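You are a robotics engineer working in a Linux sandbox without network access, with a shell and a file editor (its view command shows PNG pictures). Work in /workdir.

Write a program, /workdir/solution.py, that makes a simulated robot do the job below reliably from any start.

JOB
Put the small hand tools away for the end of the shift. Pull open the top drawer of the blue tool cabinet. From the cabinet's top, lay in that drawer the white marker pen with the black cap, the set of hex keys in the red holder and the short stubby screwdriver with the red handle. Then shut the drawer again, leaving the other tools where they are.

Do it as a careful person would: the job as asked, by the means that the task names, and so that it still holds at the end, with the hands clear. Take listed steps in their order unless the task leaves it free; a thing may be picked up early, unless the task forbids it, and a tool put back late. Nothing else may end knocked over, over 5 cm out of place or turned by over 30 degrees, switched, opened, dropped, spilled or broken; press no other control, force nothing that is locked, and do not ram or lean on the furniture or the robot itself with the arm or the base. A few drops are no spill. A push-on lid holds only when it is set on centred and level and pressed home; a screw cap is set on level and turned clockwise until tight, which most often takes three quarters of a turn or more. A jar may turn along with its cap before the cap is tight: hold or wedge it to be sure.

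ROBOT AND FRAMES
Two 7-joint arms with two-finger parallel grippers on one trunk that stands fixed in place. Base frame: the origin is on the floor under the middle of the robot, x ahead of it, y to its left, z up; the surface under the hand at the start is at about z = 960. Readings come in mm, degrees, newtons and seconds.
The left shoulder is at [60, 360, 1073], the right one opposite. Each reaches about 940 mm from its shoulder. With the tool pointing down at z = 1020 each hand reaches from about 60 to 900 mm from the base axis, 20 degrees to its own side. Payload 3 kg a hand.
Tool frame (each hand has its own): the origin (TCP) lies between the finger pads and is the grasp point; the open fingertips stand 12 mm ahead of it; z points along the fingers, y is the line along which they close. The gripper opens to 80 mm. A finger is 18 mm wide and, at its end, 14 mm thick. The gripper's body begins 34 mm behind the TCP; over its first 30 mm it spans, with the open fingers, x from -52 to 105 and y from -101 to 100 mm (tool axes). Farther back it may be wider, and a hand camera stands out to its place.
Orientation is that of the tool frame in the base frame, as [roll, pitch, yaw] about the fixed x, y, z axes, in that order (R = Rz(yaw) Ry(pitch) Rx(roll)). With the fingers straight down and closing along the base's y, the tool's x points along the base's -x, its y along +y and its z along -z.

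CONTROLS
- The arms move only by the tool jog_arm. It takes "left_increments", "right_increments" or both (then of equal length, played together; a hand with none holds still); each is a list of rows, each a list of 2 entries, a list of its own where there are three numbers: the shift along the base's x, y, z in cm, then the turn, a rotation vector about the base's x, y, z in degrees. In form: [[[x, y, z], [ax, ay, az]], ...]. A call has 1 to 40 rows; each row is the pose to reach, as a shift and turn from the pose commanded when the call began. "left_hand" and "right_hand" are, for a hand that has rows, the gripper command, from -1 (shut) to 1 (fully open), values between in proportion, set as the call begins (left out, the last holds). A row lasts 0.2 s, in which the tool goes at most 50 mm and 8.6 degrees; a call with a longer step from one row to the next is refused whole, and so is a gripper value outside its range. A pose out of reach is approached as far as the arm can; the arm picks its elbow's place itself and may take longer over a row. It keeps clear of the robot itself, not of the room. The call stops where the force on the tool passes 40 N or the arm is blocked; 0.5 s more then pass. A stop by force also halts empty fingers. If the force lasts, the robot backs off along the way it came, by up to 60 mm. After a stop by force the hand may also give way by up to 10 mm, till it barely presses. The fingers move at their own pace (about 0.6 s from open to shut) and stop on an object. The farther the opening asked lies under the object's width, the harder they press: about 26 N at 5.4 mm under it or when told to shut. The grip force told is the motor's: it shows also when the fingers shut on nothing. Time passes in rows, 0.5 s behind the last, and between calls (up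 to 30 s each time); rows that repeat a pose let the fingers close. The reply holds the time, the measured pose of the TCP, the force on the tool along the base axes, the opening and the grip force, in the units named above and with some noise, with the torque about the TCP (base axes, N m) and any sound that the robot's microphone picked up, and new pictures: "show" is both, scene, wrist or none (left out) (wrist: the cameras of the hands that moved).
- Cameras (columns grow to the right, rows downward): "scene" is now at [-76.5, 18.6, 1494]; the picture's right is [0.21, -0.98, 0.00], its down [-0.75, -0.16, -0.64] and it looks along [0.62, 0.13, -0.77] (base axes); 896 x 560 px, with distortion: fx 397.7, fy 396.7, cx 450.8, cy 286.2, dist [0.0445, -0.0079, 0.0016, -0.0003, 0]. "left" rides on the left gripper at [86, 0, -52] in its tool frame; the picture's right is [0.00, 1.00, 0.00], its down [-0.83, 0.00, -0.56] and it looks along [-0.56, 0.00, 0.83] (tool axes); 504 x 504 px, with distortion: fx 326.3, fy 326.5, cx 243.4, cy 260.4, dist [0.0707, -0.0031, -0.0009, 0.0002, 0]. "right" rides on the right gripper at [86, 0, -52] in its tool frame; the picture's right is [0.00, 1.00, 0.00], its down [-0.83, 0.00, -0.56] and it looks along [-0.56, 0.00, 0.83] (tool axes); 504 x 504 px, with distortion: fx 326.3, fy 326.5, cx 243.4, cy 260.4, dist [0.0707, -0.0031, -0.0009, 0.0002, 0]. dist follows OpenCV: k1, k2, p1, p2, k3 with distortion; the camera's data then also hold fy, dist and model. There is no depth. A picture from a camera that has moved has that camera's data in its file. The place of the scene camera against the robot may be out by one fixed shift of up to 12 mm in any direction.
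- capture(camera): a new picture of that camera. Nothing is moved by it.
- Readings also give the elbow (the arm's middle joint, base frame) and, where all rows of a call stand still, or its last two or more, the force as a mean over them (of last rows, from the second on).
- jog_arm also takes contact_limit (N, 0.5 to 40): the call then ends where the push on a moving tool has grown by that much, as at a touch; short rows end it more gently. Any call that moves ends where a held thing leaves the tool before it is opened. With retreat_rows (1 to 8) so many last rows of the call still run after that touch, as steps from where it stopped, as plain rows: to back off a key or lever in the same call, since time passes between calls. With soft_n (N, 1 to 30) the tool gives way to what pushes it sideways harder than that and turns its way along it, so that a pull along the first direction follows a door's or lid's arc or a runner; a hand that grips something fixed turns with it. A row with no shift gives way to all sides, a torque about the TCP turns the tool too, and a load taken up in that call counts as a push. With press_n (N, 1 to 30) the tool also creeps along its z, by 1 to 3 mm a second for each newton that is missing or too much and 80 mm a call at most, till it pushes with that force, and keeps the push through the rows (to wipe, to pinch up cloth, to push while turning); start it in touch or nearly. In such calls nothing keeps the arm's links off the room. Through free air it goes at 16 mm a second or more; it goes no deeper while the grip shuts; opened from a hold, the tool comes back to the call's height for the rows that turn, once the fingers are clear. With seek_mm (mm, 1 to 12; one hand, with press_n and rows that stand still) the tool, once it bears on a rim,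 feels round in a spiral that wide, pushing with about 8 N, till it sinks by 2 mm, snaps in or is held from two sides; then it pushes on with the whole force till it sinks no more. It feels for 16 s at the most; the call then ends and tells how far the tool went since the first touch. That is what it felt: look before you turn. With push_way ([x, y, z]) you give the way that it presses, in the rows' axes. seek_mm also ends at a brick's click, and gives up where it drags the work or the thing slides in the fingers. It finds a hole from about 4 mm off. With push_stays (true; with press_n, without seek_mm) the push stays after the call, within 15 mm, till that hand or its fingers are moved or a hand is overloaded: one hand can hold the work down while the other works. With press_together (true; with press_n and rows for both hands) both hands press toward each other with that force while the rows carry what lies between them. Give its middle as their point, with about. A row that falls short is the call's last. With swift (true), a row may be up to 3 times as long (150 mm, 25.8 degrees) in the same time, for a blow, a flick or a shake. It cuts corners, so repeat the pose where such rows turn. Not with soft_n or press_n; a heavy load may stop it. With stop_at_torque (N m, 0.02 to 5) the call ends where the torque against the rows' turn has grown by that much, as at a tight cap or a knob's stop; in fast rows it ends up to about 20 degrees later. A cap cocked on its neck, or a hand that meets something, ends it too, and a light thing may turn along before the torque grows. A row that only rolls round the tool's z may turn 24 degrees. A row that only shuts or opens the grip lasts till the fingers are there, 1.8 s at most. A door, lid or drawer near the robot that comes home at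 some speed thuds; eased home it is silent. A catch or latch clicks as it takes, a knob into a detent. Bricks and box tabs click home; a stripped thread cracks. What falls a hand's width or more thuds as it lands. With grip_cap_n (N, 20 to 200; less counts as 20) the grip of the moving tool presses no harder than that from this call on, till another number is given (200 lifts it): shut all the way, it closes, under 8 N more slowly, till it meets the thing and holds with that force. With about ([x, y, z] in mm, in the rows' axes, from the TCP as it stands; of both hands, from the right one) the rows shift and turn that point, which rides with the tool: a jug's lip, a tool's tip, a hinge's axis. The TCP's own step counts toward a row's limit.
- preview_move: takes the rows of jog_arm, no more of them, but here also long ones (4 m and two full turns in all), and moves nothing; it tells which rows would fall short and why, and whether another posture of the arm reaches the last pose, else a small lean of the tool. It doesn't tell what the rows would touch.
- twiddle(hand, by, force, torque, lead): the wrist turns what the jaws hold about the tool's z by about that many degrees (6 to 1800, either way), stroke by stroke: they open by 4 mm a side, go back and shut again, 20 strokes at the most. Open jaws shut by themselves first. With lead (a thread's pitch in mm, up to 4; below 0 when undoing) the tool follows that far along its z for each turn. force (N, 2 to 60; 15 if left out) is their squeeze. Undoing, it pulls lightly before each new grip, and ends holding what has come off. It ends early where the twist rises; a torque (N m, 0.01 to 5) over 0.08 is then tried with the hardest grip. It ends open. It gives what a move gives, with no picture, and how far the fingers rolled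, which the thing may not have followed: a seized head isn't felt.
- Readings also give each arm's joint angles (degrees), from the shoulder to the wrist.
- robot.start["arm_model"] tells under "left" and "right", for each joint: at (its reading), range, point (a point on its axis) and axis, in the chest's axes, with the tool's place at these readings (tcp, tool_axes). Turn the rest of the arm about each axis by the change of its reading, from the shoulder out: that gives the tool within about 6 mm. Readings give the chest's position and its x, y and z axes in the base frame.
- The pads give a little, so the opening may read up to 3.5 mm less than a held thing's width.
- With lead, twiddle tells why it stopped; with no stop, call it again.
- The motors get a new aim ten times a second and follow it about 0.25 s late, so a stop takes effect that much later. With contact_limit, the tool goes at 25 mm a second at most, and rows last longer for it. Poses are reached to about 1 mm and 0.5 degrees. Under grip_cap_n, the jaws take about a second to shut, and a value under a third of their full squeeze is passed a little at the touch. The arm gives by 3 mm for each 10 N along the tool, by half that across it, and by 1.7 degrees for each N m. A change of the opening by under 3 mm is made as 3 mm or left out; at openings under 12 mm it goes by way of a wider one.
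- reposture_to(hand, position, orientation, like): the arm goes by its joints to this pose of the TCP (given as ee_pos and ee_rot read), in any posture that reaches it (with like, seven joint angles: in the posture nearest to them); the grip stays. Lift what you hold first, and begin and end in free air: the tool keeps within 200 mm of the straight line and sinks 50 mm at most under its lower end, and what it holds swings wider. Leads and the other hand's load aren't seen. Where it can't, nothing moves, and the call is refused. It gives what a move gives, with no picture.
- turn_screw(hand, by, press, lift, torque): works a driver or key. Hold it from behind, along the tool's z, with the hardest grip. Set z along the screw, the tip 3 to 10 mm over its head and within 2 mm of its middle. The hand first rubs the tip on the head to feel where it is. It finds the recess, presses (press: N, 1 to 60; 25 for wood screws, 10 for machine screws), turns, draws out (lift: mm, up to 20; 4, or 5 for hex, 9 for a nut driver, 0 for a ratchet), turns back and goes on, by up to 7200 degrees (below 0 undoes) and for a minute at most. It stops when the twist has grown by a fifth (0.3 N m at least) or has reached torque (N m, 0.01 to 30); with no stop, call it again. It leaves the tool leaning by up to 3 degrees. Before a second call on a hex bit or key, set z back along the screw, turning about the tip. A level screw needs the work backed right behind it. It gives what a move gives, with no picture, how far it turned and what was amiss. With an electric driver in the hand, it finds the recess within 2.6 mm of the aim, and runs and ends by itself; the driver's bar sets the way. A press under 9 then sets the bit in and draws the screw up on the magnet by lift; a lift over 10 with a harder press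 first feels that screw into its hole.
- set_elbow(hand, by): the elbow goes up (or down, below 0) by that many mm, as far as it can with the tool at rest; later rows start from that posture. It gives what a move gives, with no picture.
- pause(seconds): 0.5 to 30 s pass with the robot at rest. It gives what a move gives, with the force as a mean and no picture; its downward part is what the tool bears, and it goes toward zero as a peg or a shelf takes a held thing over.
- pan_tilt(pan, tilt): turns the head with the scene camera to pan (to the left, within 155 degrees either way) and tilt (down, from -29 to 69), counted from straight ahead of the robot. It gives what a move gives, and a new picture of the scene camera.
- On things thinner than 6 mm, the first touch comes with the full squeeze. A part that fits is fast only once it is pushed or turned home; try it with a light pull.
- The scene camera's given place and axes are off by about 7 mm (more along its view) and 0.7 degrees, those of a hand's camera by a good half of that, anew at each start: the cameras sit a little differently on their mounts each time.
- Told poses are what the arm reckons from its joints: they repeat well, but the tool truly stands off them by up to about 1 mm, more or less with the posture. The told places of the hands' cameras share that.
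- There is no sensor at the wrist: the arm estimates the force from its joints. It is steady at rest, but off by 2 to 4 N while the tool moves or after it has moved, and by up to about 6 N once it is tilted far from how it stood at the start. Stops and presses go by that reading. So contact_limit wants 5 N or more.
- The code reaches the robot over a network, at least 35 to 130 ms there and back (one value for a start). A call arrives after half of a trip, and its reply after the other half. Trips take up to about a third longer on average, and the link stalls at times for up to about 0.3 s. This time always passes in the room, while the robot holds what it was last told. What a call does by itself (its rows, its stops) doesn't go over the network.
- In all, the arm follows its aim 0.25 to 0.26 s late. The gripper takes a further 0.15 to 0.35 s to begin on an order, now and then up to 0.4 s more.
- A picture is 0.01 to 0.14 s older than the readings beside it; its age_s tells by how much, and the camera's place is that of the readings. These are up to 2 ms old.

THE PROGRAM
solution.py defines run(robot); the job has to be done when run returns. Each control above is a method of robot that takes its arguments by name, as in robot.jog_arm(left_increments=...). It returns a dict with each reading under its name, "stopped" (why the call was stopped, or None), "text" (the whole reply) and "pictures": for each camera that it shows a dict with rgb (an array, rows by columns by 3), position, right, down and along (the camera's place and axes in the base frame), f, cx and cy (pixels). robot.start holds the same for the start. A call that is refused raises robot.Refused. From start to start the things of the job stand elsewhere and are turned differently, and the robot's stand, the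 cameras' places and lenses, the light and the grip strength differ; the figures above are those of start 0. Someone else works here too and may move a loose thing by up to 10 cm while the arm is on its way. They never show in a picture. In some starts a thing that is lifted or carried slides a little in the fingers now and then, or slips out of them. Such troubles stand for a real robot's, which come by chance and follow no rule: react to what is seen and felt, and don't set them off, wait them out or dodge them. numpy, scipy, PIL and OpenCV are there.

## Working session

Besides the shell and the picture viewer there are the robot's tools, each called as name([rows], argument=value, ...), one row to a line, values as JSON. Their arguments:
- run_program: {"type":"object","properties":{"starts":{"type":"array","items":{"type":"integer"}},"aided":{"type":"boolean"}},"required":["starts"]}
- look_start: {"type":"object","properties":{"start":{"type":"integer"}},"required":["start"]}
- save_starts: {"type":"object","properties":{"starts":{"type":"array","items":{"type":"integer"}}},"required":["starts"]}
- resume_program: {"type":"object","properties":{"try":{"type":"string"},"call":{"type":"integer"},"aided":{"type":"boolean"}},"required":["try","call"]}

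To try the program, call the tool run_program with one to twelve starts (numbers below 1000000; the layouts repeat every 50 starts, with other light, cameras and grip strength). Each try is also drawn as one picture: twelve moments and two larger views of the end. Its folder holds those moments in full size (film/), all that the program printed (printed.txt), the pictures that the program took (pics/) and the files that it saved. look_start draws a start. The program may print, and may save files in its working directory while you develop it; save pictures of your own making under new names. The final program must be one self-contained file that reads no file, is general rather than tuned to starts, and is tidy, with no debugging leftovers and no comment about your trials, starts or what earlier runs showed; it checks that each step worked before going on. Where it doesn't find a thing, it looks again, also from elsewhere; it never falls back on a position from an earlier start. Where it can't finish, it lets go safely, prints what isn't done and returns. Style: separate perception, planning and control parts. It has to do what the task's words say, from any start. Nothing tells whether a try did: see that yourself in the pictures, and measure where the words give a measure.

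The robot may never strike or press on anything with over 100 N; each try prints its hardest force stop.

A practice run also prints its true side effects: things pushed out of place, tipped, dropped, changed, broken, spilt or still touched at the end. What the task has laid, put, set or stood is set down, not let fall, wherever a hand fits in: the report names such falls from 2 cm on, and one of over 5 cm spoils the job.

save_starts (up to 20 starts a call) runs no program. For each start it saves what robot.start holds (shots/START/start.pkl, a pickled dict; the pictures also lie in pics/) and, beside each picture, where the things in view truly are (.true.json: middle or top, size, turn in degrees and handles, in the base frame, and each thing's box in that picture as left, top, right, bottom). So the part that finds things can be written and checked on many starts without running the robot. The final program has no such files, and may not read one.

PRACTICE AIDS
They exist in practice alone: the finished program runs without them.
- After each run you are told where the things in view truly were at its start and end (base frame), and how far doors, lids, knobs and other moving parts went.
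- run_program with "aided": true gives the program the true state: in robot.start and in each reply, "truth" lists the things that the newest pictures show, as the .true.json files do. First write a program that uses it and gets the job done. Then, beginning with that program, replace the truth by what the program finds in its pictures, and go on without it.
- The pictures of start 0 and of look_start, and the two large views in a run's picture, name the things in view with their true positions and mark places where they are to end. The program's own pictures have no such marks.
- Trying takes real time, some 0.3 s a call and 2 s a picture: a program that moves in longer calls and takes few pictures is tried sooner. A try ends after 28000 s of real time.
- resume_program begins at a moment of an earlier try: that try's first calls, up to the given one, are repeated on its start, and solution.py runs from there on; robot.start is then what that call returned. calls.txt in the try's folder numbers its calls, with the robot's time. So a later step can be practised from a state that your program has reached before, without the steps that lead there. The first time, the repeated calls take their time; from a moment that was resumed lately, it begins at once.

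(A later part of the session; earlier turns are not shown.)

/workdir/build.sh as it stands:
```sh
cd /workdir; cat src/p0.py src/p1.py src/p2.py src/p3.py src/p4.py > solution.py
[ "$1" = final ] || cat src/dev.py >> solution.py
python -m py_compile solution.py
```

```bash
cd /workdir && cat src/p2.py
```

```text
# ======================================================================================
# Planning
# ======================================================================================

LONGEST_REACH = 708.0  # from the shoulder to the wrist's centre
SHORTEST_REACH = 300.0
TWIST_RANGE = (-105.0, 195.0)  # of the right hand against its arm's plane; the left is mirrored
TRAVEL_Z = MAT_Z + 72  # the hand and its load pass above this, clear of the tallest tool
MARGIN_COSTS = {8: 0.0, 5: 0.8, 3: 2.0, 2: 3.5}  # sideways clearance of the fingers
LAYING_MARGIN_COSTS = {42: 0.0, 32: 0.4, 22: 0.9, 14: 1.8, 8: 3.2}  # and of a tool in the drawer
HAND_MARGIN = 8
AWKWARD = 5.0  # a grasp that costs more is worth pushing the tool aside for
VERY_AWKWARD = 10.0  # and even dragging it
SHIFT_DISTANCES = (10, 20, 35, 60, 100, 150)


def hand_frame(yaw, pitch=0.0, roll=0.0):
    """Fingers down and the camera behind, for a heading; pitch lifts the camera."""
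    return turn(Z, yaw) @ turn(X, roll) @ turn(Y, pitch) @ TOOL_DOWN


def angle_between(one, other):
    return np.degrees(np.arccos(np.clip((np.sum(one * other) - 1) / 2, -1, 1)))


def lean_and_heading(orientation):
    """A hand's orientation as a heading with the fingers down, then a lean (rotation vector)."""
    axis = np.cross(-Z, orientation[:, 2])
    angle = np.degrees(np.arctan2(np.linalg.norm(axis), -orientation[2, 2]))
    lean = axis / (np.linalg.norm(axis) + 1e-9) * angle
    upright = turn(lean, -1) @ orientation
    return lean, np.degrees(np.arctan2(-upright[1, 0], -upright[0, 0]))


class Reach:
    """Which poses one arm can take, by the distance of its wrist and the twist of its hand."""

    def __init__(self, side, shoulder):
        self.side = side
        self.shoulder = np.asarray(shoulder, float)
        self.sign = 1 if side == "right" else -1

    def stretch(self, position, orientation):
        fingers = orientation[:, 2]
        offset = position - WRIST_BEHIND * fingers - self.shoulder
        along = offset @ fingers
        across = np.linalg.norm(offset - np.multiply.outer(along, fingers), axis=-1)
        return np.hypot(along, across - WRIST_ASIDE)

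    def heading(self, position, orientation):
        """The hand's heading, wound the way the last joint has to take, and its twist."""
        wrist = position - WRIST_BEHIND * orientation[:, 2] - self.shoulder
        plane = np.degrees(np.arctan2(wrist[1], wrist[0]))
        middle = np.mean(TWIST_RANGE)
        twist = wrapped(self.sign * (lean_and_heading(orientation)[1] - plane) - middle) + middle
        return plane + self.sign * twist, twist

    def posture(self, position, orientation):
        """Rough joint angles for a pose with the elbow on top."""
        heading, twist = self.heading(position, orientation)
        return [self.sign * heading - twist, 0, 0, 110, 0, 75, -twist]

    def cost(self, positions, orientation):
        """What speaks against going to each of some neighbouring positions from above."""
        _, twist = self.heading(positions[0], orientation)
        if not TWIST_RANGE[0] < twist < TWIST_RANGE[1]:
            return np.full(len(positions), np.inf)
        longest = self.stretch(above(positions, orientation), orientation)
        shortest = self.stretch(positions, orientation)
        cost = (0.06 * np.maximum(longest - LONGEST_REACH + 25, 0) + 0.002 * longest
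                + 0.01 * np.maximum(SHORTEST_REACH + 80 - shortest, 0) + 0.003 * abs(twist)
                + 0.04 * max(abs(twist - np.mean(TWIST_RANGE)) - 130, 0))
        return np.where((longest > LONGEST_REACH) | (shortest < SHORTEST_REACH), np.inf, cost)

    def pulled_in(self, position, orientation):
        """The position, moved level towards the shoulder until it is within easy reach."""
        position = np.array(position, float)
        inward = (self.shoulder - position) * [1, 1, 0]
        for share in np.linspace(0, 0.5, 101):
            if self.stretch(position + share * inward, orientation) < LONGEST_REACH - 10:
                break
        return position + share * inward

    def path(self, start, end, step):
        """Poses from one pose to another on a straight line, eased at both ends."""
        leans = [lean_and_heading(orientation)[0] for _, orientation in (start, end)]
        headings = [self.heading(*pose)[0] for pose in (start, end)]
        swing = abs(headings[1] - headings[0]) + np.linalg.norm(leans[1] - leans[0])
        return [(start[0] + share * (end[0] - start[0]),
                 turn(leans[0] + share * (leans[1] - leans[0]), 1)
                 @ hand_frame(headings[0] + share * (headings[1] - headings[0])))
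                for share in eased(max(np.linalg.norm(end[0] - start[0]) / step, swing / 7.5))]


def eased(steps):
    """Shares of a way, none longer than 1 / steps, the first and last ones shorter."""
    speeds = np.r_[0.3, 0.7, np.ones(int(np.ceil(max(steps - 2, 0)))), 0.7, 0.3]
    return np.cumsum(speeds) / speeds.sum()


def above(position, orientation, load=None):
    """The point over a position at which the open hand and its load are at travel height."""
    parts = [HAND_CORNERS] + ([] if load is None else [load])
    lowest = (np.vstack(parts) @ orientation[2]).min()
    return position * [1, 1, 0] + (TRAVEL_Z - lowest) * Z


def over(thing, grasp):
    """The point from which to go down to a grasp; higher than usual if the tool stands up high."""
    excess = thing.outline()[:, 2].max() + 20 - TRAVEL_Z
    return above(grasp.position, grasp.orientation) + max(excess, 0) * Z


class Terrain:
    """A height map round a spot, one cell to the millimetre."""
    RADIUS = 300

    def __init__(self, scene, middle, without=None):
        self.corner = np.asarray(middle[:2]) - self.RADIUS
        cells = np.indices((2 * self.RADIUS, 2 * self.RADIUS)).transpose(1, 2, 0) + 0.5
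        local = (cells + self.corner - scene.cabinet[:2]) @ turn(Z, scene.cabinet[2])[:2, :2]
        x, y = local[..., 0], np.abs(local[..., 1])
        on_top = (x > 0) & (x < TOP_DEPTH) & (y < TOP_HALF_WIDTH)
        on_mat = (x > RIM_WIDTH) & (x < TOP_DEPTH - RIM_WIDTH) & (y < TOP_HALF_WIDTH - RIM_WIDTH)
        in_drawer = (x < 0) & (x > PANEL_THICKNESS - scene.opening) & (y < DRAWER_HALF_WIDTH)
        self.heights = np.select([on_mat, on_top, in_drawer], [MAT_Z, RIM_Z, DRAWER_FLOOR_Z],
                                 DRAWER_EDGE_Z).astype(np.float32)
        for name, thing in scene.things.items():
            if name != without:
                points = placed(thing.shape.solid, thing.pose, thing.support)
                np.maximum.at(self.heights, self.cells(points), points[:, 2] + 2)
        self.widened = {}

    def cells(self, points):
        cells = np.clip((points[..., :2] - self.corner).astype(np.intp), 0, 2 * self.RADIUS - 1)
        return cells[..., 0], cells[..., 1]

    def gaps(self, points, positions, margin):
        """For each position, how far points that are carried there stay above everything."""
        if margin not in self.widened:
            disc = cv2.getStructuringElement(cv2.MORPH_ELLIPSE, (2 * margin + 1, 2 * margin + 1))
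            self.widened[margin] = cv2.dilate(self.heights, disc)
        there = positions[:, None] + points
        return there[..., 2] - self.widened[margin][self.cells(there)]

    def clearance(self, points, positions, margin):
        return self.gaps(points, positions, margin).min(axis=1)


@dataclass
class HandPose:
    side: str
    position: np.ndarray
    orientation: np.ndarray
    opening: float
    cost: float
    hold: Hold = None

    @property
    def is_press(self):
        return self.hold is None

    def is_near(self, other):
        return (self.side == other.side and np.linalg.norm(self.position - other.position) < 30
                and angle_between(self.orientation, other.orientation) < 20)


def reluctance(side, orientation, present, failed):
    """A cost for changing an earlier plan, and a higher one for repeating a failed one."""
    cost = 0.0
    if present is not None:
        cost += 1.5 if side != present.side else 0.012 * angle_between(orientation, present.orientation)
    for pose in failed:
        if pose.side == side:
            cost += 3 * max(1 - angle_between(orientation, pose.orientation) / 30, 0)
    return cost


def fits_drawer(scene, pitch):
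    """Whether there is room in the drawer for a hand that holds its tool level at that pitch."""
    return (-15 if scene.opening < 230 else -30) < pitch < 55


def plan_grasp(scene, name, reaches, present=None, failed=(), hold=None):
    """The best pose to lower an open hand to, straight down, to grip a tool; or None."""
    thing = scene.things[name]
    hold = hold or thing.shape.hold
    everything, others = Terrain(scene, thing.pose), Terrain(scene, thing.pose, without=name)
    axis = thing.axis
    choices = list(itertools.product(hold.places, hold.bites))
    spots = thing.points([[place, 0, hold.height] for place, _ in choices])
    bites = np.array([bite for _, bite in choices])
    grip_costs = np.array([hold.places[place] + 0.6 * hold.bites.index(bite) ** 2
                           for place, bite in choices])

    attitudes = [(0.04 * abs(pitch + tilt - 14) + 0.09 * abs(roll) + 0.12 * abs(skew),
                  way, skew, pitch, roll)
                 for way, tilt in ((0, thing.shape.tilt), (180, -thing.shape.tilt))
                 for skew in (0, -12, 12, -24, 24, -36, 36)
                 for pitch in range(-28, 43, 7)
                 if hold is not thing.shape.hold or fits_drawer(scene, pitch + tilt)
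                 for roll in range(-hold.most_roll, hold.most_roll + 1, hold.most_roll // 4)]
    best = None
    for attitude_cost, way, skew, pitch, roll in sorted(attitudes):
        bound = np.inf if best is None else best.cost
        if attitude_cost >= bound:
            break
        orientation = hand_frame(thing.pose[2] + way + skew, pitch, roll)
        forward = np.cross(axis, orientation[:, 1])
        forward *= np.sign(forward @ orientation[:, 2]) / np.linalg.norm(forward)
        positions = spots - np.outer(np.abs(forward @ orientation) @ PAD_CORNER - bites, forward)
        side_costs = np.array([reach.cost(positions, orientation)
                               + reluctance(reach.side, orientation, present, failed)
                               for reach in reaches])
        costs = attitude_cost + grip_costs + side_costs.min(axis=0)
        open_to = np.nonzero(costs < bound)[0]
        if len(open_to):
            shut = both_fingers(FINGER_SKIN, hold.width) @ orientation.T
            open_to = open_to[others.clearance(shut, positions[open_to], 1) > 0.3]
        if len(open_to):
            hand = HAND_SKIN @ orientation.T
            open_to = open_to[everything.clearance(hand, positions[open_to], HAND_MARGIN) > 4]
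        if not len(open_to):
            continue
        for gap in (14, 19, 10, 7, 4.5, 3):
            opening = min(hold.width + 2 * gap, OPEN_WIDTH)
            fingers = both_fingers(FINGER_SKIN, opening) @ orientation.T
            for margin, margin_cost in MARGIN_COSTS.items():
                fits = open_to[everything.clearance(fingers, positions[open_to], margin) > 0.3]
                if len(fits):
                    pick = fits[costs[fits].argmin()]
                    if best is None or costs[pick] + margin_cost < best.cost:
                        best = HandPose(reaches[side_costs[:, pick].argmin()].side, positions[pick],
                                        orientation, opening, costs[pick] + margin_cost, hold)
    return best


def plan_presses(scene, name, reaches, present=None, failed=()):
    """Poses at which the shut fingertips rest on a tool's back to drag it, the best first."""
    thing = scene.things[name]
    hold = thing.shape.hold
    others = Terrain(scene, thing.pose, without=name)
    spots = grid(list(hold.places)[:3], (0, -2, 2, -4, 4, -6, 6), [2 * hold.height])
    spot_costs = np.array([hold.places[place] + 0.3 * abs(aside) for place, aside, _ in spots])
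    backs = thing.points(spots)
    presses = []
    for skew, pitch, reach in itertools.product(range(0, 360, 15), range(-14, 57, 7), reaches):
        orientation = hand_frame(thing.pose[2] + skew, pitch)
        fingers = both_fingers(FINGER_SKIN, 0) @ orientation.T
        positions = backs - fingers[fingers[:, 2] < fingers[:, 2].min() + 0.1].mean(axis=0)
        costs = (0.04 * abs(pitch) + spot_costs + reach.cost(positions, orientation)
                 + reluctance(reach.side, orientation, present, failed))
        if costs.min() < np.inf:
            costs[(others.clearance(fingers, positions, 2) < 3)
                  | (others.clearance(HAND_SKIN @ orientation.T, positions, HAND_MARGIN) < 6)] = np.inf
        if costs.min() < np.inf:
            position = positions[costs.argmin()]
            presses.append(HandPose(reach.side, position, orientation, 0.0, costs.min()))
    return sorted(presses, key=lambda press: press.cost)[:60]


def plan_shift(scene, name, reaches, contacts, ways, to_beat):
    """One of the contacts and a push across the mat after which a grasp costs less; or None."""
    thing = scene.things[name]
    others = Terrain(scene, thing.pose, without=name)
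    outline = thing.outline() + Z
    touching = (others.gaps(outline, np.zeros((1, 3)), 2) < 0).sum()

    def can_follow(contact, shifts):
        reach = next(reach for reach in reaches if reach.side == contact.side)
        positions, orientation = contact.position + shifts, contact.orientation
        fingers = both_fingers(FINGER_SKIN, 0 if contact.is_press else contact.hold.width + 14)
        return (reach.stretch(above(positions[-1], orientation), orientation) < LONGEST_REACH
                and others.clearance(fingers @ orientation.T, positions[2:], 1).min() > 0
                and others.clearance(HAND_SKIN @ orientation.T, positions, HAND_MARGIN).min() > 2)

    best = None
    for distance in SHIFT_DISTANCES[2 if thing.shape.is_propped else 0:]:  # far enough to lie flat
        for way in ways:
            shifts = np.outer(spaced(0, distance, 4), way / np.linalg.norm(way))
            if (others.gaps(outline, shifts, 0) < 0).sum(axis=1).max() > touching:
                continue
            contact = next((contact for contact in contacts if can_follow(contact, shifts)), None)
            if contact is None or distance < 20 and contact.is_press:
                continue
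            moved = replace(thing, shape=thing.shape.flat, pose=thing.pose + shifts[-1])
            grasp = plan_grasp(replace(scene, things={**scene.things, name: moved}), name, reaches)
            effort = distance * (0.08 if contact.is_press else 0.02)  # fingertips tend to slide off
            if grasp and grasp.cost + effort < to_beat:
                best, to_beat = (contact, shifts[-1]), grasp.cost + effort
        if best and to_beat < AWKWARD:
            break
    return best


def plan_taking(scene, name, reaches, present=None, failed=()):
    """A grasp (None if there is none) and None; or a way to touch the tool and a push to free it."""
    shape = scene.things[name].shape
    grasp = plan_grasp(scene, name, reaches, present, failed)
    cost = np.inf if grasp is None else grasp.cost
    any_way = [turn(Z, scene.cabinet[2] + angle)[:, 0] for angle in np.arange(0, 360, 22.5)]
    options = []  # what speaks against each, its hand poses, its ways and the gain it has to bring
    if cost > AWKWARD:
        for hold in (*shape.tows, shape.hold.loosened()):
            contact = plan_grasp(scene, name, reaches, present, failed, hold)
            if contact and hold.is_loose:
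                sideways = np.outer((1, -1), contact.orientation[:, 1] * [1, 1, 0])
                options.append((contact.cost + 3, [contact], sideways, AWKWARD / 2))
            elif contact:
                options.append((contact.cost, [contact], any_way, AWKWARD / 2))
    if cost > VERY_AWKWARD:
        presses = plan_presses(scene, name, reaches, present, failed)
        if presses:
            options.append((presses[0].cost + 12, presses, any_way, VERY_AWKWARD / 2))
    for _, contacts, ways, gain in sorted(options, key=lambda option: option[0]):
        shift = plan_shift(scene, name, reaches, contacts, ways, cost - gain)
        if shift:
            return shift
    return grasp, None


@dataclass
class Load:
    """A gripped tool in the hand's frame; shutting has squared it up between the pads."""
    shape: Shape
    origin: np.ndarray
    axes: np.ndarray
    sureness: float

    @classmethod
    def gripped(cls, thing, position, orientation):
        hold = thing.shape.hold
        along = thing.axis @ orientation
        middle = (thing.points([0, 0, hold.height]) - position) @ orientation
        squared = along * [1, 0, 1] / np.hypot(along[0], along[2])
        held_at = -middle @ along
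        up = np.cross(squared, Y) * -np.sign(squared[0])
        origin = (middle + held_at * along) * [1, 0, 1] - held_at * squared - hold.height * up
        axes = np.array([squared, np.cross(up, squared), up]).T
        return cls(thing.shape.flat, origin, axes, thing.sureness)

    def outline(self):
        points = np.vstack([self.shape.outline, self.shape.outline * [1, 1, 0]])
        return points @ self.axes.T + self.origin

    @property
    def level_pitch(self):
        """The pitch of the hand at which the tool is level."""
        return np.degrees(np.arctan2(self.axes[0, 2], -self.axes[2, 2]))

    def lying(self, position, orientation, support):
        """Where the tool lies after it is set down with the hand in that pose."""
        along = orientation @ self.axes[:, 0]
        middle = position + orientation @ (self.origin + self.shape.hold.height * self.axes[:, 2])
        pose = np.array([*middle[:2], np.degrees(np.arctan2(along[1], along[0]))])
        return Sighting(self.shape, pose, support, match=0.6, sureness=self.sureness)


def plan_laying(scene, load, reach, failed=()):
    """The best pose at which a gripped tool lies on a free part of the drawer's floor; or None."""
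    middle = placed([[-scene.opening / 2, 0, 0]], scene.cabinet)[0]
    terrain = Terrain(scene, middle)
    opening = min(load.shape.hold.width + 16, OPEN_WIDTH)
    slots = grid(np.arange(70 - scene.opening, -60, 6), np.arange(-170, 171, 17), [0])
    underside = load.origin - load.axes[:, 0] * (load.origin @ load.axes[:, 0])
    best = None
    for slope, way in itertools.product((0, -7, 7, -14, 14, -21, 21), (0, 180)):
        orientation = hand_frame(scene.cabinet[2] + way, load.level_pitch + slope)
        height = DRAWER_FLOOR_Z - underside @ orientation[2]
        positions = placed(slots, scene.cabinet, height)
        costs = (0.15 * abs(slope) + way / 90 + 0.004 * np.abs(slots[:, 1])
                 + np.concatenate([reach.cost(position[None], orientation) for position in positions]))
        for pose in failed:
            costs += 4 * (np.abs(positions[:, 1] - pose.position[1]) < 45)
        flat = load.outline() @ orientation.T * [1, 1, 0] + (DRAWER_FLOOR_Z + 1 - height) * Z
        lower = np.vstack([flat[::3], both_fingers(FINGER_SKIN, opening) @ orientation.T + 8 * Z])
        hand = HAND_SKIN @ orientation.T
        for margin, margin_cost in LAYING_MARGIN_COSTS.items():
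            open_to = np.nonzero(costs + margin_cost < (np.inf if best is None else best.cost))[0]
            if len(open_to):
                open_to = open_to[terrain.clearance(lower, positions[open_to], margin) > 0]
            if len(open_to):
                open_to = open_to[terrain.clearance(hand, positions[open_to], min(margin, 14)) > 4]
            if len(open_to):
                pick = open_to[costs[open_to].argmin()]
                best = HandPose(reach.side, positions[pick], orientation, opening,
                                costs[pick] + margin_cost)
    return best


def hazard(scene, points):
    """How badly a tool would land from over each point: on the floor, the rim or another thing."""
    local = (points[..., :2] - scene.cabinet[:2]) @ turn(Z, scene.cabinet[2])[:2, :2]
    x, y = local[..., 0], np.abs(local[..., 1])
    to_brink = np.minimum.reduce([TOP_DEPTH - x, x + scene.opening - PANEL_THICKNESS,
                                  np.where(x < 50, DRAWER_HALF_WIDTH, TOP_HALF_WIDTH) - y])
    hazards = 2 * ramp(to_brink, 80, 20) + 0.6 * ramp(np.abs(x), 50, 20)
    for thing in scene.things.values():
        if not thing.in_drawer:
            offsets = points[..., :2] - thing.pose[:2]
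            axis = turn(Z, thing.pose[2])[:2, 0]
            along = np.clip(offsets @ axis, -thing.shape.length / 2, thing.shape.length / 2)
            hazards += ramp(np.linalg.norm(offsets - along[..., None] * axis, axis=-1), 90, 40)
    return hazards


def plan_route(scene, outline, reach, start, end):
    """Poses by which to carry a load to the end pose, keeping over free mat and the drawer if it can."""
    orientations = [orientation for _, orientation in reach.path(start, end, 10)]
    stops = []
    for point in placed(grid(np.arange(80 - scene.opening, 400, 40), np.arange(-240, 241, 40), [0]),
                        scene.cabinet):
        gone, to_go = (np.linalg.norm((point - pose[0])[:2]) for pose in (start, end))
        orientation = orientations[int(gone / (gone + to_go) * (len(orientations) - 1))]
        position = above(point, orientation, outline)
        if SHORTEST_REACH + 40 < reach.stretch(position, orientation) < LONGEST_REACH - 15:
            stops.append((position, orientation))
    stops = [start, *stops, end]
    points = np.array([position * [1, 1, 0] for position, _ in stops])
    legs = np.linspace(points[:, None], points[None], 24)
    costs = (np.linalg.norm(legs[-1] - legs[0], axis=-1) * (1 + 8 * hazard(scene, legs).mean(axis=0))
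             + 100 * (1 + 4 * hazard(scene, points)))
    _, before = dijkstra(costs, indices=0, return_predecessors=True)
    route = [len(stops) - 1]
    while before[route[0]] > 0:
        route.insert(0, before[route[0]])
    return [stops[index] for index in route]
```

```bash
cd /workdir && cat src/p3.py
```

```text
# ======================================================================================
# Control
# ======================================================================================

ROWS_PER_CALL = 22
FREE_STEP = 40.0  # per row
CARRY_STEP = 24.0
TOUCH_STEP = 5.0
GENTLE_STEP = 2.0
CREEP_STEP = 1.2
FREE_Z = MAT_Z + 200  # here the hand may swing about while the arm changes its posture
MOST_SWING = 70.0  # of the elbow, before the arm runs short of room


class Trouble(Exception):
    """A step could not be done."""


FAULTS = (Trouble, ArithmeticError, LookupError, ValueError, cv2.error)  # also of an unusable picture


class Body:
    """The robot and its latest readings."""

    def __init__(self, robot):
        self.robot = robot
        self.readings = dict(robot.start)

    def call(self, control, **arguments):
        try:
            reply = getattr(self.robot, control)(**arguments)
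        except self.robot.Refused as refusal:
            raise Trouble(f"the robot refused {control} ({refusal})") from refusal
        self.readings.update(reply)
        return reply

    def head_view(self, pan, tilt):
        return View(self.call("pan_tilt", pan=pan, tilt=tilt)["pictures"]["scene"])


class Arm:
    """One arm with its gripper and camera. Poses are absolute, in the base frame."""

    def __init__(self, body, side):
        self.body, self.side = body, side
        start = body.readings
        shoulder = np.array(start["arm_model"][side]["point"][0]) @ start["chest axes"]
        self.reach = Reach(side, shoulder + start["chest position"])
        self.aim = self.pose
        self.camera_offset = np.zeros(3)
        self.shades = []  # of the first pictures with the hand open

    def reading(self, name):
        return self.body.readings[f"{self.side}_{name}"]

    @property
    def pose(self):
        return (np.array(self.reading("ee_pos")),
                Rotation.from_euler("xyz", self.reading("ee_rot"), degrees=True).as_matrix())

    @property
    def width(self):
        return self.reading("grip_width")

    def is_at(self, position, orientation, give=3.5):
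        actual, turned = self.pose
        return np.linalg.norm(actual - position) < give and angle_between(turned, orientation) < 3

    def follow(self, poses, opening=None, give=3.5, **options):
        """Go through poses, one to a row. True if the hand got to the last one, but for its give."""
        poses = poses + poses[-1:]
        if opening is not None:
            options[f"{self.side}_hand"] = float(np.clip(2 * opening / OPEN_WIDTH - 1, -1, 1))
        for first in range(0, len(poses), ROWS_PER_CALL):
            part = poses[first:first + ROWS_PER_CALL]
            options[f"{self.side}_increments"] = [
                [((position - self.aim[0]) / 10).tolist(),
                 Rotation.from_matrix(orientation @ self.aim[1].T).as_rotvec(degrees=True).tolist()]
                for position, orientation in part]
            stopped = self.body.call("jog_arm", **options)["stopped"]
            if stopped or not self.is_at(*part[-1], give):
                self.aim = self.pose
                return False
            self.aim = part[-1]
        return True

    def slide(self, position, step=FREE_STEP, **options):
        """Go straight to a position without turning."""
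        start, orientation = self.aim
        way = np.asarray(position) - start
        return self.follow([(start + share * way, orientation)
                            for share in eased(np.linalg.norm(way) / step)], **options)

    def rise(self, load=None):
        """Go straight up to travel height."""
        top = above(*self.aim, load)
        return top[2] < self.aim[0][2] + 1 or self.slide(top, FREE_STEP if load is None else CARRY_STEP)

    def travel(self, position, orientation, load=None, opening=None):
        """Go to a pose at or over travel height, never sinking below that on the way."""
        for _ in range(2):
            self.rise(load)
            self.aim = self.pose  # in free air the hand stands where it was told to
            if self.aim[0][2] < above(*self.aim, load)[2] - 8:
                return False
            if self.swing > MOST_SWING:
                self.straighten()
            poses = self.reach.path(self.aim, (position, orientation),
                                    FREE_STEP if load is None else CARRY_STEP)
            if self.follow([(np.maximum(point, above(point, turned, load)), turned)
                            for point, turned in poses], opening):
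                if position[2] >= FREE_Z and self.swing > MOST_SWING / 2:
                    self.straighten()
                return True
            if self.swing <= MOST_SWING:
                break
        return False

    def approach(self, position, orientation):
        """Travel with the hand open. A long way is made by the joints, so the elbow stays on top."""
        if np.linalg.norm(position - self.aim[0]) > 250:
            overhead = self.reach.pulled_in(np.r_[position[:2], FREE_Z], orientation)
            self.straighten((overhead, orientation))
        return self.travel(position, orientation, opening=OPEN_WIDTH)

    @property
    def swing(self):
        """How far the elbow has swung aside."""
        return abs(self.reading("joint angles")[2])

    def straighten(self, goal=None):
        """Go up into free air and bring the elbow on top, there or at a goal, if that can be done."""
        if self.aim[0][2] < FREE_Z:
            self.slide(np.r_[self.aim[0][:2], FREE_Z], CARRY_STEP)
        if self.aim[0][2] > FREE_Z - 70:
            with contextlib.suppress(Trouble):
                self.reposture(*(goal or self.aim))

    def set_opening(self, opening):
        """Move the fingers and wait until they stand still."""
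        for _ in range(4):
            before = self.width
            self.follow([self.aim] * 3, opening)
            if abs(self.width - opening) < 1 or abs(self.width - before) < 0.5:
                break

    def reposture(self, position, orientation, joints=None):
        """Go to a pose by the joints, with the elbow on top or nearest to given joint angles."""
        joints = joints or self.reach.posture(position, orientation)
        angles = Rotation.from_matrix(orientation).as_euler("xyz", degrees=True)
        self.body.call("reposture_to", hand=self.side, position=position.tolist(),
                       orientation=angles.tolist(), like=[float(joint) for joint in joints])
        arrived = self.is_at(position, orientation)
        self.aim = (position, orientation) if arrived else self.pose
        return arrived

    def view(self):
        """A picture from the hand, its camera's place corrected and the fingers left out."""
        picture = self.body.call("capture", camera=self.side)["pictures"][self.side]
        position, orientation = self.pose
        if len(self.shades) < 5 and self.width > OPEN_WIDTH - 1:
            view = View(picture)
            self.shades.append(np.log(view.grey + 8))
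            offset = camera_offset(view, np.mean(self.shades, axis=0), position, orientation)
            if offset is not None:
                self.camera_offset = offset
        view = View(picture, orientation @ self.camera_offset)
        view.cover_fingers(position, orientation, self.width)
        return view
```

```bash
cd /workdir && cat src/p4.py
```

```text
# ======================================================================================
# The job
# ======================================================================================

HEAD_ANGLES = ((8, 52), (-10, 45), (25, 45), (0, 62))
STANDPOINTS = ((230, 264, 1240), (110, 240, 1240), (330, 200, 1200))  # depth, aside, height
DRAWER_STANDPOINTS = ((112, 70), (112, -70), (10, 0))  # to see behind its panel and under the top
PULL_SLANT = 10.0  # of the level hand against the drawer's runners
PULL_POSTURE = (45, -8, 30, 139, -112, 64, 48)
PULL_LINE, PUSH_LINE = 140.0, 20.0  # base y at which the right arm has room to work the drawer
PUSH_PITCH = -20.0


@dataclass
class Carry:
    """A tool in a hand, and where it was taken from."""
    name: str
    arm: Arm
    load: Load
    grasp: HandPose
    source: Sighting


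class Job:
    def __init__(self, robot):
        self.body = Body(robot)
        self.arms = {side: Arm(self.body, side) for side in ("left", "right")}
        self.reaches = [arm.reach for arm in self.arms.values()]
        self.scene = None
        self.carry = None
        self.failures = []  # grasps that did not work, each with the pose of its tool then
        self.drawer_is_shut = True
        self.troubles = {}

    # Looking

    def park(self, arm):
        position = arm.reach.shoulder + [360, -200 * arm.reach.sign, 170]
        if not (arm.is_at(position, TOOL_DOWN) or arm.travel(position, TOOL_DOWN, opening=OPEN_WIDTH)):
            raise Trouble(f"the {arm.side} arm could not be moved aside")

    def use(self, side):
        """The arm on that side, with the other one out of its way."""
        self.park(self.arms["left" if side == "right" else "right"])
        return self.arms[side]

    def survey_views(self, depth, aside, height):
        """A picture of the top from each side."""
        views = []
        for arm in self.arms.values():
            orientation = hand_frame(self.scene.cabinet[2] + 90 * arm.reach.sign)
            position = self.scene.point(depth, -aside * arm.reach.sign, height)
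            arm.travel(arm.reach.pulled_in(position, orientation), orientation, opening=OPEN_WIDTH)
            views.append(arm.view())
        return views

    def locate_cabinet(self):
        for attempt, angles in enumerate(HEAD_ANGLES):
            if attempt:
                for arm in self.arms.values():
                    self.park(arm)
            guess = find_cabinet(self.body.head_view(*angles))
            if guess is not None:
                self.scene = Scene(guess)
                views = self.survey_views(*STANDPOINTS[0])
                cabinet = refine_cabinet(views, guess)
                if cabinet is not None:
                    self.scene.cabinet = cabinet
                    self.scene.survey(views)
                    return
        raise Trouble("the blue cabinet was not found")

    def look_into_drawer(self, side, depth=45.0, aside=0.0):
        """Note what lies in the drawer. True if it is seen to be open."""
        arm = self.use(side)
        arm.travel(self.scene.point(depth - self.scene.opening, aside, FREE_Z + 10),
                   hand_frame(self.scene.cabinet[2]), opening=OPEN_WIDTH)
        view = arm.view()
        opening = drawer_opening(view, self.scene.cabinet)
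        if opening is not None:
            self.scene.opening = opening
        if self.scene.opening > 70:
            self.scene.update(self.scene.drawer_finder(view))
        return opening is not None

    def look_down(self, arm, into_drawer):
        view = arm.view()
        if into_drawer:
            self.scene.update(self.scene.drawer_finder(view))
        else:
            self.scene.cabinet = nudge_cabinet(view, self.scene.cabinet)
            self.scene.update(self.scene.top_finder(view))

    def seek(self, name):
        """Look for a thing in the drawer and on the top, from one place after another."""
        for over_drawer, over_top in zip(DRAWER_STANDPOINTS, itertools.combinations(STANDPOINTS, 2)):
            if name not in self.scene.things:
                self.look_into_drawer("right", *over_drawer)
            if name not in self.scene.things:
                self.park(self.arms["right"])
                views = [view for standpoint in over_top for view in self.survey_views(*standpoint)]
                self.scene.survey(views, lost=name)
        if name not in self.scene.things:
            raise Trouble("it was not found")

    # The drawer

    def pull_point(self, ahead, height, line=PULL_LINE):
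        """A point that far past the pull's lip, into the cabinet."""
        aside = np.clip(line - self.scene.cabinet[1], -200, 200)
        return self.scene.point(ahead - PULL_DEPTH - self.scene.opening, aside, height)

    def open_drawer(self):
        """Pinch the pull from above and below, and draw the drawer out as far as there is room."""
        arm = self.use("right")
        down = hand_frame(self.scene.cabinet[2])
        level = turn(Z, self.scene.cabinet[2] + PULL_SLANT - 90) @ turn(X, -90)
        outward = -turn(Z, self.scene.cabinet[2])[:, 0]
        wanted = min(250.0, self.scene.cabinet[0] - PULL_DEPTH - 155)
        for depth in (5, 12, 0):
            if not (arm.travel(self.pull_point(-60, 1150), down, opening=56)
                    and arm.reposture(self.pull_point(-60, 1140), level, PULL_POSTURE)):
                raise Trouble("the hand could not be brought before the drawer")
            before, around = (self.pull_point(ahead, PULL_MIDDLE_Z) for ahead in (-45, depth))
            at_pull = arm.slide(before) and arm.slide(around, TOUCH_STEP, contact_limit=10)
            if at_pull:
                arm.set_opening(0)
            if at_pull and abs(arm.width - PULL_HEIGHT) < 5:
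                self.drawer_is_shut = False
                start = arm.aim[0]
                arm.slide(start + 20 * outward, TOUCH_STEP, give=10)
                arm.slide(start + (wanted - self.scene.opening) * outward, 16, give=10)
                self.scene.opening += (arm.pose[0] - start) @ outward
            arm.set_opening(56)
            arm.slide(self.pull_point(-22, PULL_MIDDLE_Z), 10)
            arm.slide(self.pull_point(-22, 1140))
            if arm.pose[0][2] < 1100 or not arm.reposture(self.pull_point(80, 1150), down):
                raise Trouble("the hand could not be taken away from the pull")
            if not (self.look_into_drawer("right") or self.look_into_drawer("right", aside=-90)):
                self.scene.opening = 0.0
            if self.scene.opening > wanted - 25:
                return
        raise Trouble("the drawer did not come open")

    def shut_drawer(self):
        """Push the pull with shut fingertips until the drawer stands against its stop."""
        arm = self.use("right")
        orientation = hand_frame(self.scene.cabinet[2], PUSH_PITCH)
        tip = orientation @ [-9, 0, FINGERTIP]
        inward = turn(Z, self.scene.cabinet[2])[:, 0]
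        for line in (PUSH_LINE, PUSH_LINE - 60, PUSH_LINE + 50):
            start = self.pull_point(-22, PULL_MIDDLE_Z, line) - tip
            home = self.pull_point(self.scene.opening, PULL_MIDDLE_Z, line) - tip
            if (arm.travel(above(start, orientation), orientation, opening=0)
                    and arm.slide(start + 40 * Z) and arm.slide(start, TOUCH_STEP, contact_limit=10)):
                arm.slide(home - 16 * inward, TOUCH_STEP, contact_limit=20)
                for force in (12, 22):
                    at_stop = not arm.slide(home + 20 * inward, CREEP_STEP, contact_limit=force)
                self.scene.opening = max((home - arm.pose[0]) @ inward, 0.0)
                self.drawer_is_shut = at_stop and self.scene.opening < 10
                arm.slide(arm.aim[0] - min(40, (arm.aim[0] - start) @ inward) * inward, 15)
            arm.rise()
            if self.drawer_is_shut:
                return
        raise Trouble("the drawer did not shut")

    # Taking a tool

    def plan(self, name, present=None):
        failed = [grasp for grasp, pose in self.failures if self.scene.things[name].is_near(pose)]
        return plan_taking(self.scene, name, self.reaches, present, failed)

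    def is_hemmed_in(self, name):
        """Whether a tool would be much easier to take once the other wanted ones are gone."""
        if name not in self.scene.things:
            return False
        grasp, _ = self.plan(name)
        if grasp and grasp.cost < AWKWARD:
            return False
        alone = {other: thing for other, thing in self.scene.things.items()
                 if other == name or other not in WANTED}
        scene, firm = replace(self.scene, things=alone), alone[name].shape.hold
        easier = (plan_grasp(scene, name, self.reaches, hold=hold) for hold in (firm, firm.loosened()))
        return any(option and (grasp is None or option.cost < grasp.cost - 3) for option in easier)

    def hover(self, name):
        """Bring a hand over a tool and plan from there, until plan and pictures agree."""
        present, agreeing = None, 0
        for _ in range(8):
            if name not in self.scene.things:
                self.seek(name)
                present = None
            thing = self.scene.things[name]
            grasp, push = self.plan(name, present)
            if grasp is None:
                raise Trouble("no hand can get at it")
            if present and (grasp.is_near(present) or agreeing >= 3):
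                # A tool that is hemmed in or propped up may hardly show from here.
                if thing.seen > 0.4 or grasp.is_press or thing.shape.is_propped:
                    return grasp, push
                self.failures.append((grasp, thing.pose))
                del self.scene.things[name]
                continue
            arm, present = self.use(grasp.side), grasp
            if not arm.approach(over(thing, grasp), grasp.orientation):
                self.failures.append((grasp, thing.pose))
                present = None
            self.look_down(arm, thing.in_drawer)
            now = self.scene.things.get(name)
            agreeing = agreeing + 1 if now and now.is_near(thing.pose) else 0
        raise Trouble("it could not be sighted from above")

    def lies_under_hand(self, arm, thing):
        """False if a last look shows that the tool is no longer where the hand has gone."""
        view = arm.view()
        if view.position[2] < thing.support + 60:  # from so low the tool is seen only end on
            return True
        finder = self.scene.drawer_finder(view) if thing.in_drawer else self.scene.top_finder(view)
        fit = finder.refine(thing.shape, thing.pose, (1.2, 0.6))
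        return fit.seen < 0.25 or fit.match > 0.1

    def pick_up(self, name, look_again):
        """One try at taking a tool, or at making it easier to take. True if it is in the hand."""
        grasp, push = self.hover(name)
        arm, thing = self.use(grasp.side), self.scene.things[name]
        pose = thing.pose
        if arm.approach(over(thing, grasp), grasp.orientation):
            arm.set_opening(grasp.opening)
            arm.slide(grasp.position, TOUCH_STEP, contact_limit=8)
        went_well = (np.linalg.norm(arm.pose[0] - grasp.position) < (6 if grasp.is_press else 3)
                     and (not look_again or self.lies_under_hand(arm, thing)))
        if went_well and push is not None:
            went_well = self.shift(thing, arm, grasp, push)
        elif went_well:
            if self.lift(name, arm, grasp):
                return True
            went_well = False
            arm.set_opening(grasp.opening)
        arm.rise()
        arm.set_opening(OPEN_WIDTH)
        self.look_down(arm, thing.in_drawer)
        now = self.scene.things.get(name)
        if not went_well or now and np.linalg.norm(now.pose[:2] - pose[:2]) < 5:
            self.failures.append((grasp, pose))
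        return False

    def shift(self, thing, arm, contact, push):
        """Move a tool across the mat: under the fingertips, loosely between them, or pinched."""
        if contact.is_press:
            arm.slide(contact.position - 8 * Z, GENTLE_STEP, contact_limit=6)
            arm.slide(arm.aim[0] - 1.5 * Z, GENTLE_STEP)
        elif contact.hold.is_loose:
            arm.set_opening(contact.hold.width + 4)
        else:
            arm.set_opening(0)
            if not 1 < arm.width < contact.opening - 3:
                arm.set_opening(contact.opening)
                return False
        start = arm.aim[0]
        done = arm.slide(start + push, 3, give=6, contact_limit=15 if contact.is_press else 10)
        thing.pose = thing.pose + (arm.pose[0] - start) * [1, 1, 0]
        if not contact.is_press:
            arm.set_opening(arm.width + 10)
        return done

    def lift(self, name, arm, grasp):
        """Shut the fingers on a tool and take it up. True if it has come along."""
        thing = self.scene.things[name]
        arm.set_opening(0)
        if not -8 < arm.width - thing.shape.hold.width < 22:
            return False
        self.carry = Carry(name, arm, Load.gripped(thing, *arm.pose), grasp, thing)
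        arm.slide(arm.aim[0] + 8 * Z, GENTLE_STEP)
        if self.still_held():
            arm.rise(self.carry.load.outline())
        if self.still_held():
            del self.scene.things[name]
        return self.still_held()

    def still_held(self):
        if self.carry and self.carry.arm.width < self.carry.load.shape.hold.width - 9:
            self.carry = None
        return self.carry is not None

    # Laying it down

    def lower(self, position):
        """Lower the load until it bears on something. Returns how far above position that is."""
        arm = self.carry.arm
        arm.slide(position + 60 * Z, CARRY_STEP / 2)
        if self.still_held():
            arm.slide(position + 12 * Z, TOUCH_STEP, contact_limit=8)
        for force in (6, 12):
            if self.still_held() and arm.pose[0][2] > position[2] + 4:
                arm.slide(position - 5 * Z, GENTLE_STEP, contact_limit=force)
        return arm.pose[0][2] - position[2]

    def release(self, thing, opening):
        arm = self.carry.arm
        self.scene.things[self.carry.name] = thing
        self.carry = None
        arm.set_opening(opening)
        arm.slide(arm.aim[0] + 40 * Z, 10)

    def lay_down(self):
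        """Carry the held tool to the drawer and set it on the floor. False if it is lost."""
        arm, load = self.carry.arm, self.carry.load
        outline, failed, heights = load.outline(), [], []
        for _ in range(4):
            spot = plan_laying(self.scene, load, arm.reach, failed)
            if spot is None:
                break
            goal = above(spot.position, spot.orientation, outline), spot.orientation
            arrived = all(arm.travel(*pose, outline) and self.still_held()
                          for pose in plan_route(self.scene, outline, arm.reach, arm.aim, goal))
            height = self.lower(spot.position) if arrived else np.inf
            if not self.still_held():
                return False
            # A tool that has slid down in the fingers meets the floor early, at every spot alike.
            if height < 12 or height < 40 and any(abs(height - other) < 4 for other in heights):
                self.release(load.lying(*arm.pose, DRAWER_FLOOR_Z), spot.opening)
                return True
            failed.append(spot)
            heights.append(height)
        raise Trouble("it could not be laid in the drawer")

    def put_back(self):
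        """Set a tool that is still in a hand down where it was taken from."""
        if self.still_held():
            arm, grasp = self.carry.arm, self.carry.grasp
            outline = self.carry.load.outline()
            arm.travel(above(grasp.position, grasp.orientation, outline), grasp.orientation, outline)
            if self.still_held():
                self.lower(np.r_[arm.aim[0][:2], grasp.position[2]])
            if self.still_held():
                self.release(self.carry.source, grasp.opening)
            arm.rise()

    # The whole

    def is_in_drawer(self, name):
        return bool(self.scene) and name in self.scene.things and self.scene.things[name].in_drawer

    def put_away(self, name):
        """Bring a tool into the drawer. One that slips from the hand is looked for and taken again."""
        for attempt in range(9):
            laid = False
            if self.pick_up(name, look_again=attempt < 4):
                side = self.carry.arm.side
                laid = self.lay_down()
                self.look_into_drawer(side)
            self.seek(name)
            if self.is_in_drawer(name) and (laid or self.scene.things[name].is_clear()):
                return
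        raise Trouble("it could not be brought to the drawer")

    def put_all_away(self):
        """The tools in their order, but one that is hemmed in waits for its neighbours."""
        for attempt in range(3):
            for name in WANTED:
                try:
                    if self.is_in_drawer(name) or attempt == 0 and self.is_hemmed_in(name):
                        continue
                    if name in self.troubles:  # it may have been seen wrongly
                        self.scene.things.pop(name, None)
                    self.put_away(name)
                except FAULTS as trouble:
                    self.troubles[name] = trouble
                    self.put_back()

    def do(self):
        try:
            self.locate_cabinet()
            self.open_drawer()
            self.put_all_away()
            self.shut_drawer()
        except FAULTS as trouble:
            self.troubles["job"] = trouble
        for arm in self.arms.values():
            with contextlib.suppress(*FAULTS):
                self.put_back()
                self.park(arm)

    def left_undone(self):
        undone = [f"the {name} is not in the drawer ({self.troubles.get(name, 'it was not reached')})"
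                  for name in WANTED if not self.is_in_drawer(name)]
        if not self.drawer_is_shut:
            undone.append("the drawer is not shut")
        if "job" in self.troubles:
            undone.append(str(self.troubles["job"]))
        return undone


def run(robot):
    job = Job(robot)
    job.do()
    undone = job.left_undone()
    print("Not done: " + "; ".join(undone) if undone else "The three tools are in the shut drawer.")
```

```bash
cd /workdir && cat reg.py | head -60; cat regsum.py; cat mc3.py | head -60; cat slips.py
```

```text
# regression of the first survey on recorded views: python reg.py SRCDIR part parts
import sys,pickle,glob,time
S=sys.argv[1];exec(open(S+'/p0.py').read()+open(S+'/p1.py').read())
def mkview(m):
    v=View(m['picture']);v.position=m['position'];v.cover_fingers(*m['pose'],m['width']);return v
if __name__=='__main__':
    out={}
    fs=[f for f in sorted(glob.glob('runs/*/rec.pkl')) if int(f[5:8])>=int(sys.argv[4])]
    for f in fs[int(sys.argv[2])::int(sys.argv[3])]:
        try: R=pickle.load(open(f,'rb'))
        except Exception: continue
        r=R[0]
        if r['kind']!='survey' or not r['truth']: continue
        sc=Scene(r['cabinet']);t0=time.time();sc.survey([mkview(m) for m in r['views']])
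        for n in SHAPES:
            t=sc.things.get(n);T=r['truth'].get(n)
            if T: out[f,n]=None if t is None else (t.pose-[*T['centre'][:2],T['yaw']],t.match,SHAPES[n].index(t.shape),time.time()-t0)
    pickle.dump(out,open(f'v/reg_{S}_{sys.argv[2]}.pkl','wb'))
import pickle,numpy as np,sys
for S in sys.argv[1:]:
    o=pickle.load(open(f'v/reg_{S}_0.pkl','rb'));print(S,'time',np.mean([v[3] for v in o.values() if v]).round(1))
    for n in sorted({k[1] for k in o}):
        V=[(k[0],v) for k,v in o.items() if k[1]==n];G=[(f,v) for f,v in V if v]
        e=np.array([np.hypot(*v[0][:2]) for f,v in G]);y=np.abs((np.array([v[0][2] for f,v in G])+180)%360-180)
        print(' ',n,len(V),'miss',len(V)-len(G),'err50/95',np.percentile(e,[50,95]).round(1),'flip',(y>90).sum(),'>12mm',(e>12).sum(),'>60',(e>60).sum(),'othershape',sum(v[2]>0 for f,v in G),'match',np.median([v[1] for f,v in G]).round(2))
# Monte Carlo: far-back stubby, rolling drags, noisy estimates
exec(open('w2.py').read().split("if __name__=='__main__':\n  for s in range(35)")[0])
import pickle
rng=np.random.default_rng(int(sys.argv[1]));bad=[];N=int(sys.argv[2]);steps=[];n=STUBBY;T0=time.time()
def ok(sc,r=0,g=0):
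    G=gaps(sc,n);return G.pop('rim')>=r and min(G.values())>=g
for i in range(N):
    if time.time()-T0>float(sys.argv[3]): break
    cab=np.array([rng.choice([441.,491,491]),rng.choice([0,50,100,150]),0]);lx=rng.uniform(172,282);ly=99 if rng.random()<0.7 else 66
    P={BRUSH:(47,76,-83),LEVEL:(lx,ly,-83),FLAT_DRIVER:(lx+109,ly+44,-95)}
    sc=Scene(cab,248,{m:Sighting(SHAPES[m][0],np.array(p,float)+cab,MAT_Z) for m,p in P.items()})
    while True:
        sc.things[n]=Sighting(SHAPES[n][0],cab+[rng.uniform(300,440),rng.uniform(-280,160),rng.uniform(-180,180)],MAT_Z)
        if ok(sc,1,15) and np.hypot(*sc.things[n].pose[:2])<935: break
    t=sc.things[n];p0=t.pose.copy();k=0;none=0;tr=[]
    while k<14:
        k+=1
        est=replace(sc,things={**sc.things,n:replace(t,pose=t.pose+rng.normal(0,[2,2,3]))})
        g,push=plan_taking(est,n,RE)
        if g is None: k=99;break
        if push is None:
            L=Load.gripped(t,g.position,g.orientation)
            if plan_laying(sc,L,RE[g.side=='left']) is None: k=98
            break
        tr.append(('P' if g.is_press else 'C')+str(push[:2].round().astype(int).tolist()))
        if g.is_press:
            ax=turn(Z,t.pose[2]);l=push@ax;f=min(1,30/(abs(l[1])+1e-9));push=ax@(l*[f,0.4*f,0])
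        else: push=push*0.7
        for _ in range(10):
            t.pose=t.pose+push/10
            if not ok(sc,0,0.5): t.pose=t.pose-push/10;break
    steps.append(k)
    if k>5: print(k,'cab',cab[:2],'lev',round(lx),ly,p0.round(),'->',t.pose.round(),tr[:7],flush=True)
    if k>13: bad.append((cab,n,{**{m:x.pose for m,x in sc.things.items()},n:t.pose}))
print(len(steps),np.unique(steps,return_counts=True))
pickle.dump(bad,open(f'v/far{sys.argv[1]}.pkl','wb'))
import sys,glob
for run in sys.argv[1:]:
  for d in sorted(glob.glob(f'runs/{run}_start*'),key=lambda d:int(d.split('start')[1])):
    seg=[];t=0;full=0;cut=[]
    for l in (l.split() for l in open(d+'/calls.txt')):
        if not l[0].isdigit(): continue
        now=float(l[1])
        if l[3]=='capture':
            s=seg
            lowered=any(3.1<s[i]<4.3 and 2.8<s[i+1]<3.7 and s[i+2]<3.3 for i in range(3,len(s)-5)) and len(s)>=12 and 0 not in s[:8]
            gripped=any(1.6<s[i]<2.4 and 1.1<s[i+1]<1.8 and 1.2<s[i+2]<2.4 for i in range(min(len(s)-3,6)))
            if lowered and int(l[0])>25: full+=1
            elif gripped and int(l[0])>25 and len(s)>=5: cut.append(f"#{l[0]}: "+' '.join('%.1f'%x for x in s))
            seg=[]
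        else: seg.append(now-t if l[3]=='jog_arm' else 0)
        t=now
    if full!=3 or cut: print(d,'full lay-downs',full,'| other:',' || '.join(cut))
```

```bash
cd /workdir && sh build.sh final && cp solution.py v/final_c.py && awk 'length>105' solution.py | wc -l && wc -l solution.py && python -m pyflakes solution.py 2>&1 | head; grep -n -i -E "start [0-9]|trial|debug|truth|pickle|open\(" solution.py
```

```text
0
1785 solution.py
python3.13: No module named pyflakes
```

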